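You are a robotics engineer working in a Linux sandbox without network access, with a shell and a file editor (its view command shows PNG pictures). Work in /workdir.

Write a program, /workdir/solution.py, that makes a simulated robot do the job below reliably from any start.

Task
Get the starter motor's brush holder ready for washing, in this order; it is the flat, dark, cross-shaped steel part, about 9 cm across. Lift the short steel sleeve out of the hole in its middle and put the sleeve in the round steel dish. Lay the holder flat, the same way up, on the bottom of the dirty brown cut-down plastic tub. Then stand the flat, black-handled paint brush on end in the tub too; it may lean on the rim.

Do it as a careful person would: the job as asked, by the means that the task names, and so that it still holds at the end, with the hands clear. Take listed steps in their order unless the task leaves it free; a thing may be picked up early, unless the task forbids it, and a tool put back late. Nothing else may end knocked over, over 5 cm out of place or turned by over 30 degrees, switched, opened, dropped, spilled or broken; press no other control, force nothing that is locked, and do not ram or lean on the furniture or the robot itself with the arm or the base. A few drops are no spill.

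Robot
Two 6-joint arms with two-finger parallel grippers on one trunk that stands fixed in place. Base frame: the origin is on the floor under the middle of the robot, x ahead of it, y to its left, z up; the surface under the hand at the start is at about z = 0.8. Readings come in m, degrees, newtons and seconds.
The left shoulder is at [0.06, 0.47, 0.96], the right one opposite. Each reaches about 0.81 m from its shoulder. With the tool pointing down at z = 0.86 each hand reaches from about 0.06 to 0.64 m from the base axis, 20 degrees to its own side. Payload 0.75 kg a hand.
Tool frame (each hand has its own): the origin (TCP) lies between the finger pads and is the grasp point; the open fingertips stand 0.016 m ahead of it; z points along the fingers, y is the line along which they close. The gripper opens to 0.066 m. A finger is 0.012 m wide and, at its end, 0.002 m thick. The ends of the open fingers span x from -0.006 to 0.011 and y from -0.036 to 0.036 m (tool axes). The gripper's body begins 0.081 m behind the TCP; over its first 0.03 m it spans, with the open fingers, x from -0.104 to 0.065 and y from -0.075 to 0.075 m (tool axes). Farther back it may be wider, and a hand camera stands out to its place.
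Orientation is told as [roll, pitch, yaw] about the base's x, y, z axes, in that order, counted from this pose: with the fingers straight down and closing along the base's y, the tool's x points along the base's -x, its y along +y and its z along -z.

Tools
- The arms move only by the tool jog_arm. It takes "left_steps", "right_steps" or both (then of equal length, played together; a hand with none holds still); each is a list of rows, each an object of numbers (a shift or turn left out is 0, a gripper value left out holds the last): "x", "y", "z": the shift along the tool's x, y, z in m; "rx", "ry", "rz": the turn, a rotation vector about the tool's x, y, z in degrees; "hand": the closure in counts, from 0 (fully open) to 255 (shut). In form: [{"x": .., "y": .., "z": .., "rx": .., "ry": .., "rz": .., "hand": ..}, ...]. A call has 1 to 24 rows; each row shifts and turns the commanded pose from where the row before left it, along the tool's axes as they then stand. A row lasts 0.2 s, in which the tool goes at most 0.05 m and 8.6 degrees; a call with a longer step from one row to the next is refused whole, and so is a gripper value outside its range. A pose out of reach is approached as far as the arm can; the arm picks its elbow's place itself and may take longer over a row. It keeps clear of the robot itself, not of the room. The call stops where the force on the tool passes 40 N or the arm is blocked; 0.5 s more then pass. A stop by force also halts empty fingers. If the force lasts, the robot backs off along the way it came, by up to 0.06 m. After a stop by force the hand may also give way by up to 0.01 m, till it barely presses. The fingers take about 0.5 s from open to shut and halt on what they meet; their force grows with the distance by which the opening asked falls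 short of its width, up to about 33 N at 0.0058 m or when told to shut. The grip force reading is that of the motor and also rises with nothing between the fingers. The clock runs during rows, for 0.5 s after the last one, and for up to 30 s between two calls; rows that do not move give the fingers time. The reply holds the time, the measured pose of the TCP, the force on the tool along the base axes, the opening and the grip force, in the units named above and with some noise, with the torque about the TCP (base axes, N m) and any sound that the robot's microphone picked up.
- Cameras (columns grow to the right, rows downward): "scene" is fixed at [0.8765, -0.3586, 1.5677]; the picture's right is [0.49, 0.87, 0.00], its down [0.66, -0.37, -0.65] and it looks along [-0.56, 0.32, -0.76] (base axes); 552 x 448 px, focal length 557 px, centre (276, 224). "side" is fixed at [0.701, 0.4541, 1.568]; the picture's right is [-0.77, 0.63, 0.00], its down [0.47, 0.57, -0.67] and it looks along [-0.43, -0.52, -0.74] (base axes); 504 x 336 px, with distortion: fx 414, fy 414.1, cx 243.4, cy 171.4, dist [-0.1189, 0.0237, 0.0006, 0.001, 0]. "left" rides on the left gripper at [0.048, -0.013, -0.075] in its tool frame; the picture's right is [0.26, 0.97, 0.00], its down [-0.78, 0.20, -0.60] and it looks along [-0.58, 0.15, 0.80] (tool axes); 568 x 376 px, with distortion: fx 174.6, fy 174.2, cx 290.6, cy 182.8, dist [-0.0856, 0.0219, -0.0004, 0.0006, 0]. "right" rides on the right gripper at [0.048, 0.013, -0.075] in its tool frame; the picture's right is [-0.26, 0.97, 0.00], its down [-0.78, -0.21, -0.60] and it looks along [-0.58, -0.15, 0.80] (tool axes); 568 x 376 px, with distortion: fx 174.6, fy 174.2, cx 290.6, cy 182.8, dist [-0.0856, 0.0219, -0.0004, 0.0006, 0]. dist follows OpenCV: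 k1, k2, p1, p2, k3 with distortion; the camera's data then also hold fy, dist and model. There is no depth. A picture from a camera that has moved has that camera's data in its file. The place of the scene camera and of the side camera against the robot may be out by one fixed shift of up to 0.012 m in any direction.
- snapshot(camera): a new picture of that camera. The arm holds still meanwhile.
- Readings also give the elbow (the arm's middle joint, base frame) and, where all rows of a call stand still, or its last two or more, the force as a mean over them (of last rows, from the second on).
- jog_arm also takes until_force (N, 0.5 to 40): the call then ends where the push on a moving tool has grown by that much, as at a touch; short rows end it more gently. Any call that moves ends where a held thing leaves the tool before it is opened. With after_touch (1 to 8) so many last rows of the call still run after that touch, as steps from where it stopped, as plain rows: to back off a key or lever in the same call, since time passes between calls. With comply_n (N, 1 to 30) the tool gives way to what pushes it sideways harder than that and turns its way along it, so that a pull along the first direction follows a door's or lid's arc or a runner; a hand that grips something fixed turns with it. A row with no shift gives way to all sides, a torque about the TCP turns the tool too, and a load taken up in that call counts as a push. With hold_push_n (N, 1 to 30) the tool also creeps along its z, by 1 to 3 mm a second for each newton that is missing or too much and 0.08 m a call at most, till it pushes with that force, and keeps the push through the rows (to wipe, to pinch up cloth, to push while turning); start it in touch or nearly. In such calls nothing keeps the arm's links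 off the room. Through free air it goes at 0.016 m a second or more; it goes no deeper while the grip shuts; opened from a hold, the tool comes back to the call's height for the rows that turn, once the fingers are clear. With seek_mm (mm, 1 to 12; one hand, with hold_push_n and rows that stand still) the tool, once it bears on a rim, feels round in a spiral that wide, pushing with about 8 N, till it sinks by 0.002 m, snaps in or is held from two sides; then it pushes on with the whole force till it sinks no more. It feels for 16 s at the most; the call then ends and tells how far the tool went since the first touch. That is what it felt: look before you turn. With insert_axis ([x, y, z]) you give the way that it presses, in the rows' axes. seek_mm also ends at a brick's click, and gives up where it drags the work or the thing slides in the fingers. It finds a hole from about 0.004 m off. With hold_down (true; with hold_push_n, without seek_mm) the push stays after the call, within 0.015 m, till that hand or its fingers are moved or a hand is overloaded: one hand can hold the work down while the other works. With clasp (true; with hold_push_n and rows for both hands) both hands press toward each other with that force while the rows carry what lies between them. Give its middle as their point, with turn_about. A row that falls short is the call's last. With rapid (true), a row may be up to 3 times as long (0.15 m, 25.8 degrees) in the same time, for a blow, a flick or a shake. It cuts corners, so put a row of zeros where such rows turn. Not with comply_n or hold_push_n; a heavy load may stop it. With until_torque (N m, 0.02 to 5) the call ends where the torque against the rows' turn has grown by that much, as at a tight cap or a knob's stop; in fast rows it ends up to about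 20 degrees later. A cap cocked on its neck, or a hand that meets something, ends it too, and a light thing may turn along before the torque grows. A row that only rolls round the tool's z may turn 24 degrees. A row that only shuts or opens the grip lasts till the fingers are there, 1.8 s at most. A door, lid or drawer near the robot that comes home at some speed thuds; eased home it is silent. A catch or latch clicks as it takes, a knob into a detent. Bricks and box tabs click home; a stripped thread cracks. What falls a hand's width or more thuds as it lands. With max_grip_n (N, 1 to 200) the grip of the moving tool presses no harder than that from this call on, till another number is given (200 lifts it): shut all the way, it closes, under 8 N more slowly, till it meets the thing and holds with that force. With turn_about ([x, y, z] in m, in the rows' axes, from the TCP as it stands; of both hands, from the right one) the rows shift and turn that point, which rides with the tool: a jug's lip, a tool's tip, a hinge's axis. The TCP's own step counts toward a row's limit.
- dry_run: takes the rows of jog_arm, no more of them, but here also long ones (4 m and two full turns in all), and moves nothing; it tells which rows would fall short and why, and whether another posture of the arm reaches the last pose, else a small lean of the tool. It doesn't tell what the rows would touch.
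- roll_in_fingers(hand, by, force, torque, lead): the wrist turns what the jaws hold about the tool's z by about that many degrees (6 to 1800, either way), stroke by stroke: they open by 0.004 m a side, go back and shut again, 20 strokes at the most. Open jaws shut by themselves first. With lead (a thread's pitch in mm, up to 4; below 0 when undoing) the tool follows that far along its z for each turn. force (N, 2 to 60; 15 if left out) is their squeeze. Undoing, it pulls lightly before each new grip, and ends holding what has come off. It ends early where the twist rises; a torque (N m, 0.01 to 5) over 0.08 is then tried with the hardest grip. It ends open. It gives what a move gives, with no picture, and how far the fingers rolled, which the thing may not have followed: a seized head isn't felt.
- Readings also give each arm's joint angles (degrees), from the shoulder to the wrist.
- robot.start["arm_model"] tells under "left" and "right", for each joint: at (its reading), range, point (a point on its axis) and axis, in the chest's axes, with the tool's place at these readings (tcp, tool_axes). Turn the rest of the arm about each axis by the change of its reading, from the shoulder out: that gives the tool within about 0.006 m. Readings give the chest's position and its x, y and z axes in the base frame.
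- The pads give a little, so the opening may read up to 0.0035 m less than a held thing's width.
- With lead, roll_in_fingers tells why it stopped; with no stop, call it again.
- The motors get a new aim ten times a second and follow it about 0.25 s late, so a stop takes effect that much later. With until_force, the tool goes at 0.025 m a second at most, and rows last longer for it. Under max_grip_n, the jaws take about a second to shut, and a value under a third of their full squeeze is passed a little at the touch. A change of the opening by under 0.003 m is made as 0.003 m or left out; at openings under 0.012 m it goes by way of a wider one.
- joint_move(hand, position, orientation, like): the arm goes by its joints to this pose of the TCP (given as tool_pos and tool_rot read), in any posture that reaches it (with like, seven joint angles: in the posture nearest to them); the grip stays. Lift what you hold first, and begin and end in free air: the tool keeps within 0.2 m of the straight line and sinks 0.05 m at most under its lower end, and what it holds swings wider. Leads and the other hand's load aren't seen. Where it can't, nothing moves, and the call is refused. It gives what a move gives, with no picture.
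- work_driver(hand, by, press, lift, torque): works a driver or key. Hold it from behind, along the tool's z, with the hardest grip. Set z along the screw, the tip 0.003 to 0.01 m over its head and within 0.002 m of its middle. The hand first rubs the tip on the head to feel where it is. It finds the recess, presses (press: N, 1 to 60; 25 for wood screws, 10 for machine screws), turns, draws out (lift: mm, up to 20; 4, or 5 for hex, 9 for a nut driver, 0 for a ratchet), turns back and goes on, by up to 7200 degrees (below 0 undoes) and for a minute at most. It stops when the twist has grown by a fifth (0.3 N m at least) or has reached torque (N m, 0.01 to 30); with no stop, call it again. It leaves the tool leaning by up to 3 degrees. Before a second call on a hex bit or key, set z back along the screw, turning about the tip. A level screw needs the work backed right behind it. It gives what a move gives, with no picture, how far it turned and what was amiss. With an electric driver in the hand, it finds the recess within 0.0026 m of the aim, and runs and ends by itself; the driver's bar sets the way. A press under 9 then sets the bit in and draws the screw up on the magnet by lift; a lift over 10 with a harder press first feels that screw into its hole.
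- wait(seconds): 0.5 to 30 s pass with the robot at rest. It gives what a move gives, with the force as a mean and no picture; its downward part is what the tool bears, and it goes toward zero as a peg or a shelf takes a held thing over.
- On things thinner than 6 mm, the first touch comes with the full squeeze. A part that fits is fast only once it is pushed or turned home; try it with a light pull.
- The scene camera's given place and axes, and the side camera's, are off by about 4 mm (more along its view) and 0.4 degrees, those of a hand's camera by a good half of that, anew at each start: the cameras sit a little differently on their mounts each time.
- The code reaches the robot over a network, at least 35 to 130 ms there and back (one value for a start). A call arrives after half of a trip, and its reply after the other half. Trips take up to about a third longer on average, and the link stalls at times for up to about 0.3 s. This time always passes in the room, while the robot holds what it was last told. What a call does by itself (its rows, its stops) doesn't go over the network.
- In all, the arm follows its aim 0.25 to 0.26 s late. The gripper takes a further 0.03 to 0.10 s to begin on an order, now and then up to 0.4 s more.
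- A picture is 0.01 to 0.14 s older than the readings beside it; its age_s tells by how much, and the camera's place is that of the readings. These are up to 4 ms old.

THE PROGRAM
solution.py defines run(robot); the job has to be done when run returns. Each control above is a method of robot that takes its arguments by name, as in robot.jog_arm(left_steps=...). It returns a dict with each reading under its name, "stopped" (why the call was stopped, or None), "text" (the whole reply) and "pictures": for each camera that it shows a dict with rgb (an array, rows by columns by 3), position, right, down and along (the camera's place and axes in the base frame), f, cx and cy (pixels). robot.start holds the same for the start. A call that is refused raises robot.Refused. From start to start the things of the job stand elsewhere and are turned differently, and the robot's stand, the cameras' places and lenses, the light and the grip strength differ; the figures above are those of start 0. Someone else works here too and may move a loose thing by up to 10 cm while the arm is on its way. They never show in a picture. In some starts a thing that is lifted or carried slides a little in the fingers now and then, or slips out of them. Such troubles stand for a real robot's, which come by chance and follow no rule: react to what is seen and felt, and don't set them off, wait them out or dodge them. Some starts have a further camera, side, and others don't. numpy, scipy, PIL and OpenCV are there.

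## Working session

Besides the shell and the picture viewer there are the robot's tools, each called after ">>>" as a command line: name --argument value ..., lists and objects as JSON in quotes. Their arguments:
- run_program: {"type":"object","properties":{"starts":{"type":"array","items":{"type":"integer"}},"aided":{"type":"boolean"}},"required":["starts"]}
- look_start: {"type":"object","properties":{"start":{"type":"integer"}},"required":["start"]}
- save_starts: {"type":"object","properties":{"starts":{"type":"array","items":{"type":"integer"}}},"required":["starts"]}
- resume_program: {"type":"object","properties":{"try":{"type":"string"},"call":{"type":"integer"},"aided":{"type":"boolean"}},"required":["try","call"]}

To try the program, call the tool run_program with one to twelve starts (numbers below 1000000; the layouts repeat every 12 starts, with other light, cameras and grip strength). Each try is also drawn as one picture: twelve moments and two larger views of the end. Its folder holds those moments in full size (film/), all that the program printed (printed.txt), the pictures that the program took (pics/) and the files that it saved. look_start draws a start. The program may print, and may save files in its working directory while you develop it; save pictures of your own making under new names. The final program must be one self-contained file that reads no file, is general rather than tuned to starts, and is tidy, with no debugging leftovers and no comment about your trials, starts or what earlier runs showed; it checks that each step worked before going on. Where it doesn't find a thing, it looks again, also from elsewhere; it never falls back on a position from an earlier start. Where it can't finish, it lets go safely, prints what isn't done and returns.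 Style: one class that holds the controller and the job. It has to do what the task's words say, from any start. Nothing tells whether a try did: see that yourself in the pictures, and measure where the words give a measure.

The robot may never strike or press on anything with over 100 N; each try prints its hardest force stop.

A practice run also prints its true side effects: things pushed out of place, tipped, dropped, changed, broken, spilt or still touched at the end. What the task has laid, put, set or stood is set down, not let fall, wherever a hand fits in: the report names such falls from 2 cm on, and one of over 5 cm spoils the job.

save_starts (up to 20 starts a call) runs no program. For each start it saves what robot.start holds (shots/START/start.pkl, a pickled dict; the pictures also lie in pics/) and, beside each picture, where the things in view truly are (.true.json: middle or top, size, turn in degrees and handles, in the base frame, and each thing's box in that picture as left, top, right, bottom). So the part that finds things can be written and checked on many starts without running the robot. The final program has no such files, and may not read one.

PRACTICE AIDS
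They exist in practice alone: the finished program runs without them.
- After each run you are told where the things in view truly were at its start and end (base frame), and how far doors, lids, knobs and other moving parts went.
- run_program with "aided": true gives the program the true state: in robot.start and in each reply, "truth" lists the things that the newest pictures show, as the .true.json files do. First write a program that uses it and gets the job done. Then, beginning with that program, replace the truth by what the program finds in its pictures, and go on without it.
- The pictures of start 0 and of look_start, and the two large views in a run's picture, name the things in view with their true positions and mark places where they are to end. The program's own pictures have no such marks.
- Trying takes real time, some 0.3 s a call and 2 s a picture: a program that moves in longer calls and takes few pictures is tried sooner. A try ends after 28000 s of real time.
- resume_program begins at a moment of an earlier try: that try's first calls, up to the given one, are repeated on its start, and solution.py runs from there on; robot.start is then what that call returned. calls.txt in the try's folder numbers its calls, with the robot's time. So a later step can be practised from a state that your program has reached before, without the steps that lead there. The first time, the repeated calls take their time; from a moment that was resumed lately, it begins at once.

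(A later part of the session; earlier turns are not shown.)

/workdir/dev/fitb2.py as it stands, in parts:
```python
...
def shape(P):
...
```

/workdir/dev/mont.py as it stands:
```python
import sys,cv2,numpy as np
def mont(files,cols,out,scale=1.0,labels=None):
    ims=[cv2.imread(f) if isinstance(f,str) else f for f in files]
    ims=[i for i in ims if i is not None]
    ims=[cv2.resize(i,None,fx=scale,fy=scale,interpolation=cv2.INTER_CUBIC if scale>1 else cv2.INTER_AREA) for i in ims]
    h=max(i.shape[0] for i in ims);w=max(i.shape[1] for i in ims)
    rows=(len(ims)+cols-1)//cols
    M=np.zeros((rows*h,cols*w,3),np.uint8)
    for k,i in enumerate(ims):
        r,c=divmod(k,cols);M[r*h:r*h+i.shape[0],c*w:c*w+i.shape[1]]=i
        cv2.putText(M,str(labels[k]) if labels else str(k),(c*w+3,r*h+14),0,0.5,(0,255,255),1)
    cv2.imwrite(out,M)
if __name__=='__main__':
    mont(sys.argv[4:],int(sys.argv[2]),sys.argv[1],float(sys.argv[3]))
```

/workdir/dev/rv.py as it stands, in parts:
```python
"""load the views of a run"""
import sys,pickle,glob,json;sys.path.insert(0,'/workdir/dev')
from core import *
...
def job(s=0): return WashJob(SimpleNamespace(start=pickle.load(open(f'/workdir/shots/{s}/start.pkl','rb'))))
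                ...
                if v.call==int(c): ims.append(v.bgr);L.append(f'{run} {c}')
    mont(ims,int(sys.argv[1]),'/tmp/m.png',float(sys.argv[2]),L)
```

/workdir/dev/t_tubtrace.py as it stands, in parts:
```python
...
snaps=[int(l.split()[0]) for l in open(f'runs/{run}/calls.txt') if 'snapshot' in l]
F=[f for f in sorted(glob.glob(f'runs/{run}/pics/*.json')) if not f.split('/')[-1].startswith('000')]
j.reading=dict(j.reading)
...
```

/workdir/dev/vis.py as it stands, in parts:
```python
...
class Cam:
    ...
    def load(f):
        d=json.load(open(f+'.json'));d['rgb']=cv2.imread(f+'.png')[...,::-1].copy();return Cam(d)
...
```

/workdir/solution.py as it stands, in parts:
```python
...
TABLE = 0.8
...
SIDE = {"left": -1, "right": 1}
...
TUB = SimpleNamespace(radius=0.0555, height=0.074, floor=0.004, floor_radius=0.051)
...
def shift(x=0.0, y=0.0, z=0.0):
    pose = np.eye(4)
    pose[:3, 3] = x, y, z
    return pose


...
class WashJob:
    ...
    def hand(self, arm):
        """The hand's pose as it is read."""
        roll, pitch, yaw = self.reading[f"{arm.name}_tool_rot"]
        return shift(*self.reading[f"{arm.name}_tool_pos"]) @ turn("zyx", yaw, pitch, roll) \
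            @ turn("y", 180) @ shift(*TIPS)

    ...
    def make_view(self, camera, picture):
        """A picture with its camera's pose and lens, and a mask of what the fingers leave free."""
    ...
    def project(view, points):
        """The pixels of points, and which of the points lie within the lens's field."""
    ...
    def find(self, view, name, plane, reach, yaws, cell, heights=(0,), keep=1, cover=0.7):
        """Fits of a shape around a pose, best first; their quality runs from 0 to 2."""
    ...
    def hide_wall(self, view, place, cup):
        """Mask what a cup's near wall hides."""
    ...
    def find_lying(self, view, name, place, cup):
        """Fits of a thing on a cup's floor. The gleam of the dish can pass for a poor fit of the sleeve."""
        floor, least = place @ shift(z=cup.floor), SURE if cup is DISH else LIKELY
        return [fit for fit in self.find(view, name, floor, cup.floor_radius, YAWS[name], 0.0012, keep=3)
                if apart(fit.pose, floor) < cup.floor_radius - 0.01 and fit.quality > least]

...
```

```bash
cd /workdir && ls runs/072_start219/film | tr '\n' ' '; cat > /tmp/t.py <<'E'
import sys,json;sys.path.insert(0,'/workdir/dev')
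from rv import *
from PIL import Image
j=job();ims=[];L=[];ends=[]
for run in sorted(glob.glob('runs/067_*')+glob.glob('runs/072_*')):
    best=None
    for f in sorted(glob.glob(run+'/pics/*.json'))[4:]:
        cam=f.split('_')[-1][:-5]
        if cam not in SIDE: continue
        d=json.load(open(f));d['rgb']=np.array(Image.open(f[:-4]+'png').convert('RGB'));v=j.make_view(cam,d)
        if not .88<v.hand[2,3]<.95 or v.hand[0,3]<.42 or v.hand[1,3]>.1: continue
        T=j.find(v,'tub',shift(*v.hand[:2,3],TABLE),.07,[0],.002,heights=(-.01,0,.01))
        if not T or T[0].quality<1.1: continue
        j.hide_wall(v,T[0].pose,TUB);H=j.find_lying(v,'holder',T[0].pose,TUB)
        if H and (best is None or H[0].quality>best[0]): best=(H[0].quality,f,v,H[0].pose)
    q,f,v,p=best;u=j.project(v,p[:3,3][None])[0][0].astype(int);im=cv2.imread(f[:-4]+'png')
    c=cv2.getRectSubPix(im,(120,120),tuple(map(float,u)));c=(255*np.clip(c/np.percentile(c,99),0,1)**.6).astype(np.uint8)
    ims.append(cv2.resize(c,(180,180)));L.append(run[-3:])
    e=cv2.imread(sorted(glob.glob(run+'/film/*'))[11]);h,w=e.shape[:2];ends.append(cv2.resize(e[int(h*.4):,int(w*.2):],(180,110),interpolation=cv2.INTER_AREA))
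mont([np.vstack([a,b]) for a,b in zip(ims,ends)],8,'/tmp/m.png',1.,L)
E
python3 /tmp/t.py; cmp solution.py /tmp/sol_v067.py && echo "solution.py is the tested plain build"; grep -l "slipped" runs/067_*/printed.txt runs/072_*/printed.txt | wc -l; cat runs/067_*/printed.txt runs/072_*/printed.txt | grep -c "slipped"; cat runs/067_*/printed.txt runs/072_*/printed.txt | grep -c "Not done"
```

```text
00_0s.png 01_17s.png 02_34s.png 03_45s.png 04_63s.png 05_79s.png 06_97s.png 07_111s.png 08_136s.png 09_153s.png 10_185s.png 11_197s.png solution.py is the tested plain build
7
8
0
```

View /tmp/m.png

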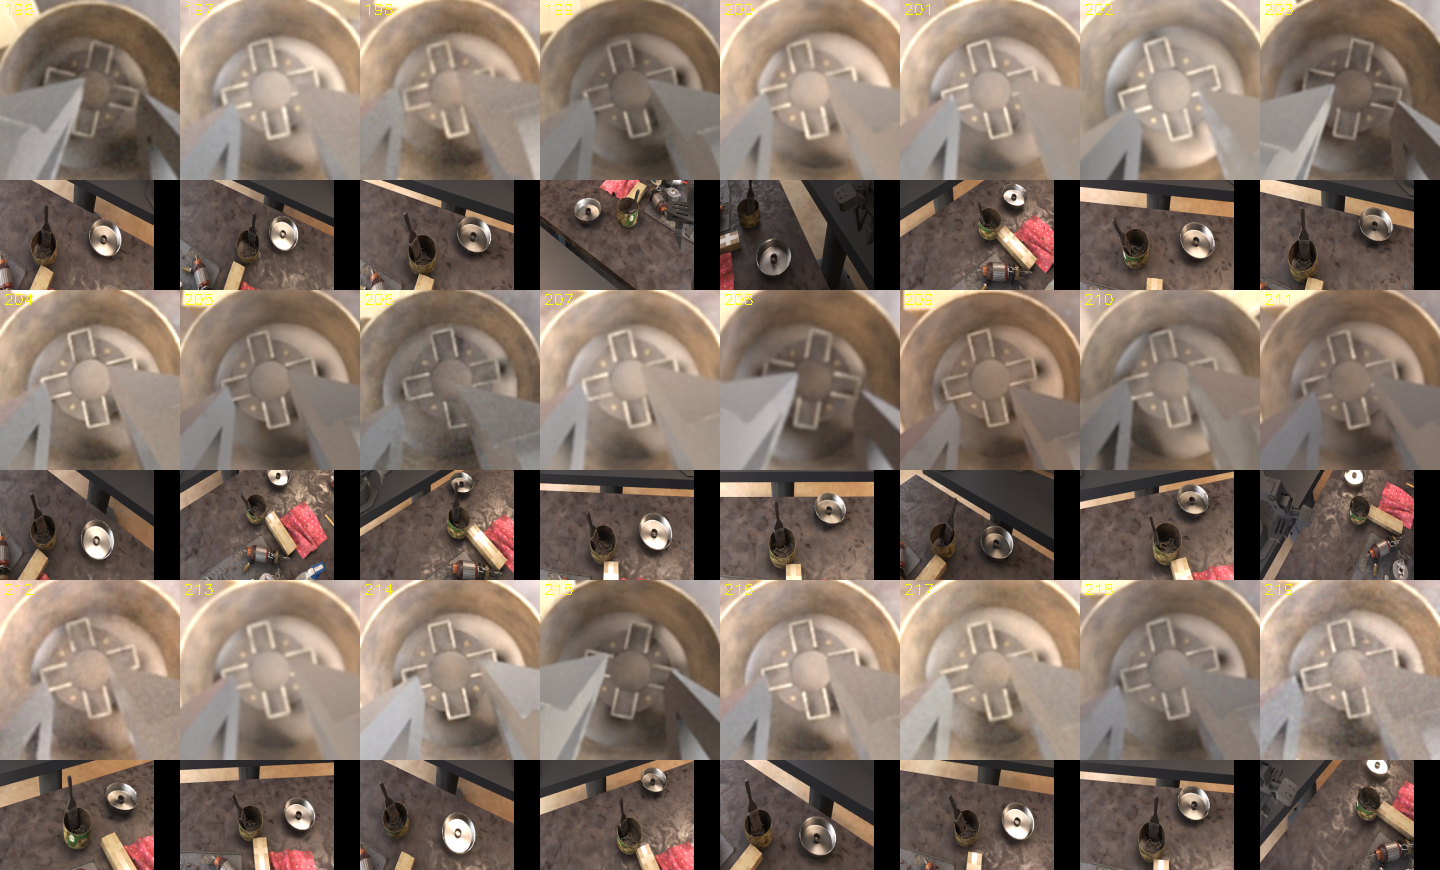

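```bash
cd /workdir && cmp solution.py /tmp/sol_v067.py && echo identical && python3 -c "import ast;ast.parse(open('solution.py').read());print('parses')" && wc -l solution.py && grep -nE "^class |^def |open\(|truth|pickle|imwrite|np\.load" solution.py
```

```text
identical
parses
1215 solution.py
52:def shift(x=0.0, y=0.0, z=0.0):
58:def turn(axes, *angles):
65:def nudge(step):
72:def between(first, second):
78:def apply(pose, points):
82:def bearing(vector):
86:def wrap(angle):
90:def slope(pose):
95:def level(pose, height=0.0):
100:def apart(first, second):
105:def pointing(tilt, roll=0):
110:def standing(out, height, lean, face=0):
115:def grid(xs, ys, zs):
119:def line(start, end, count, width=0.0):
126:def ring(radius, height, count, width=0.0):
132:def placed(pose, edges):
159:class Setback(Exception):
163:class WashJob:
1214:def run(robot):
```

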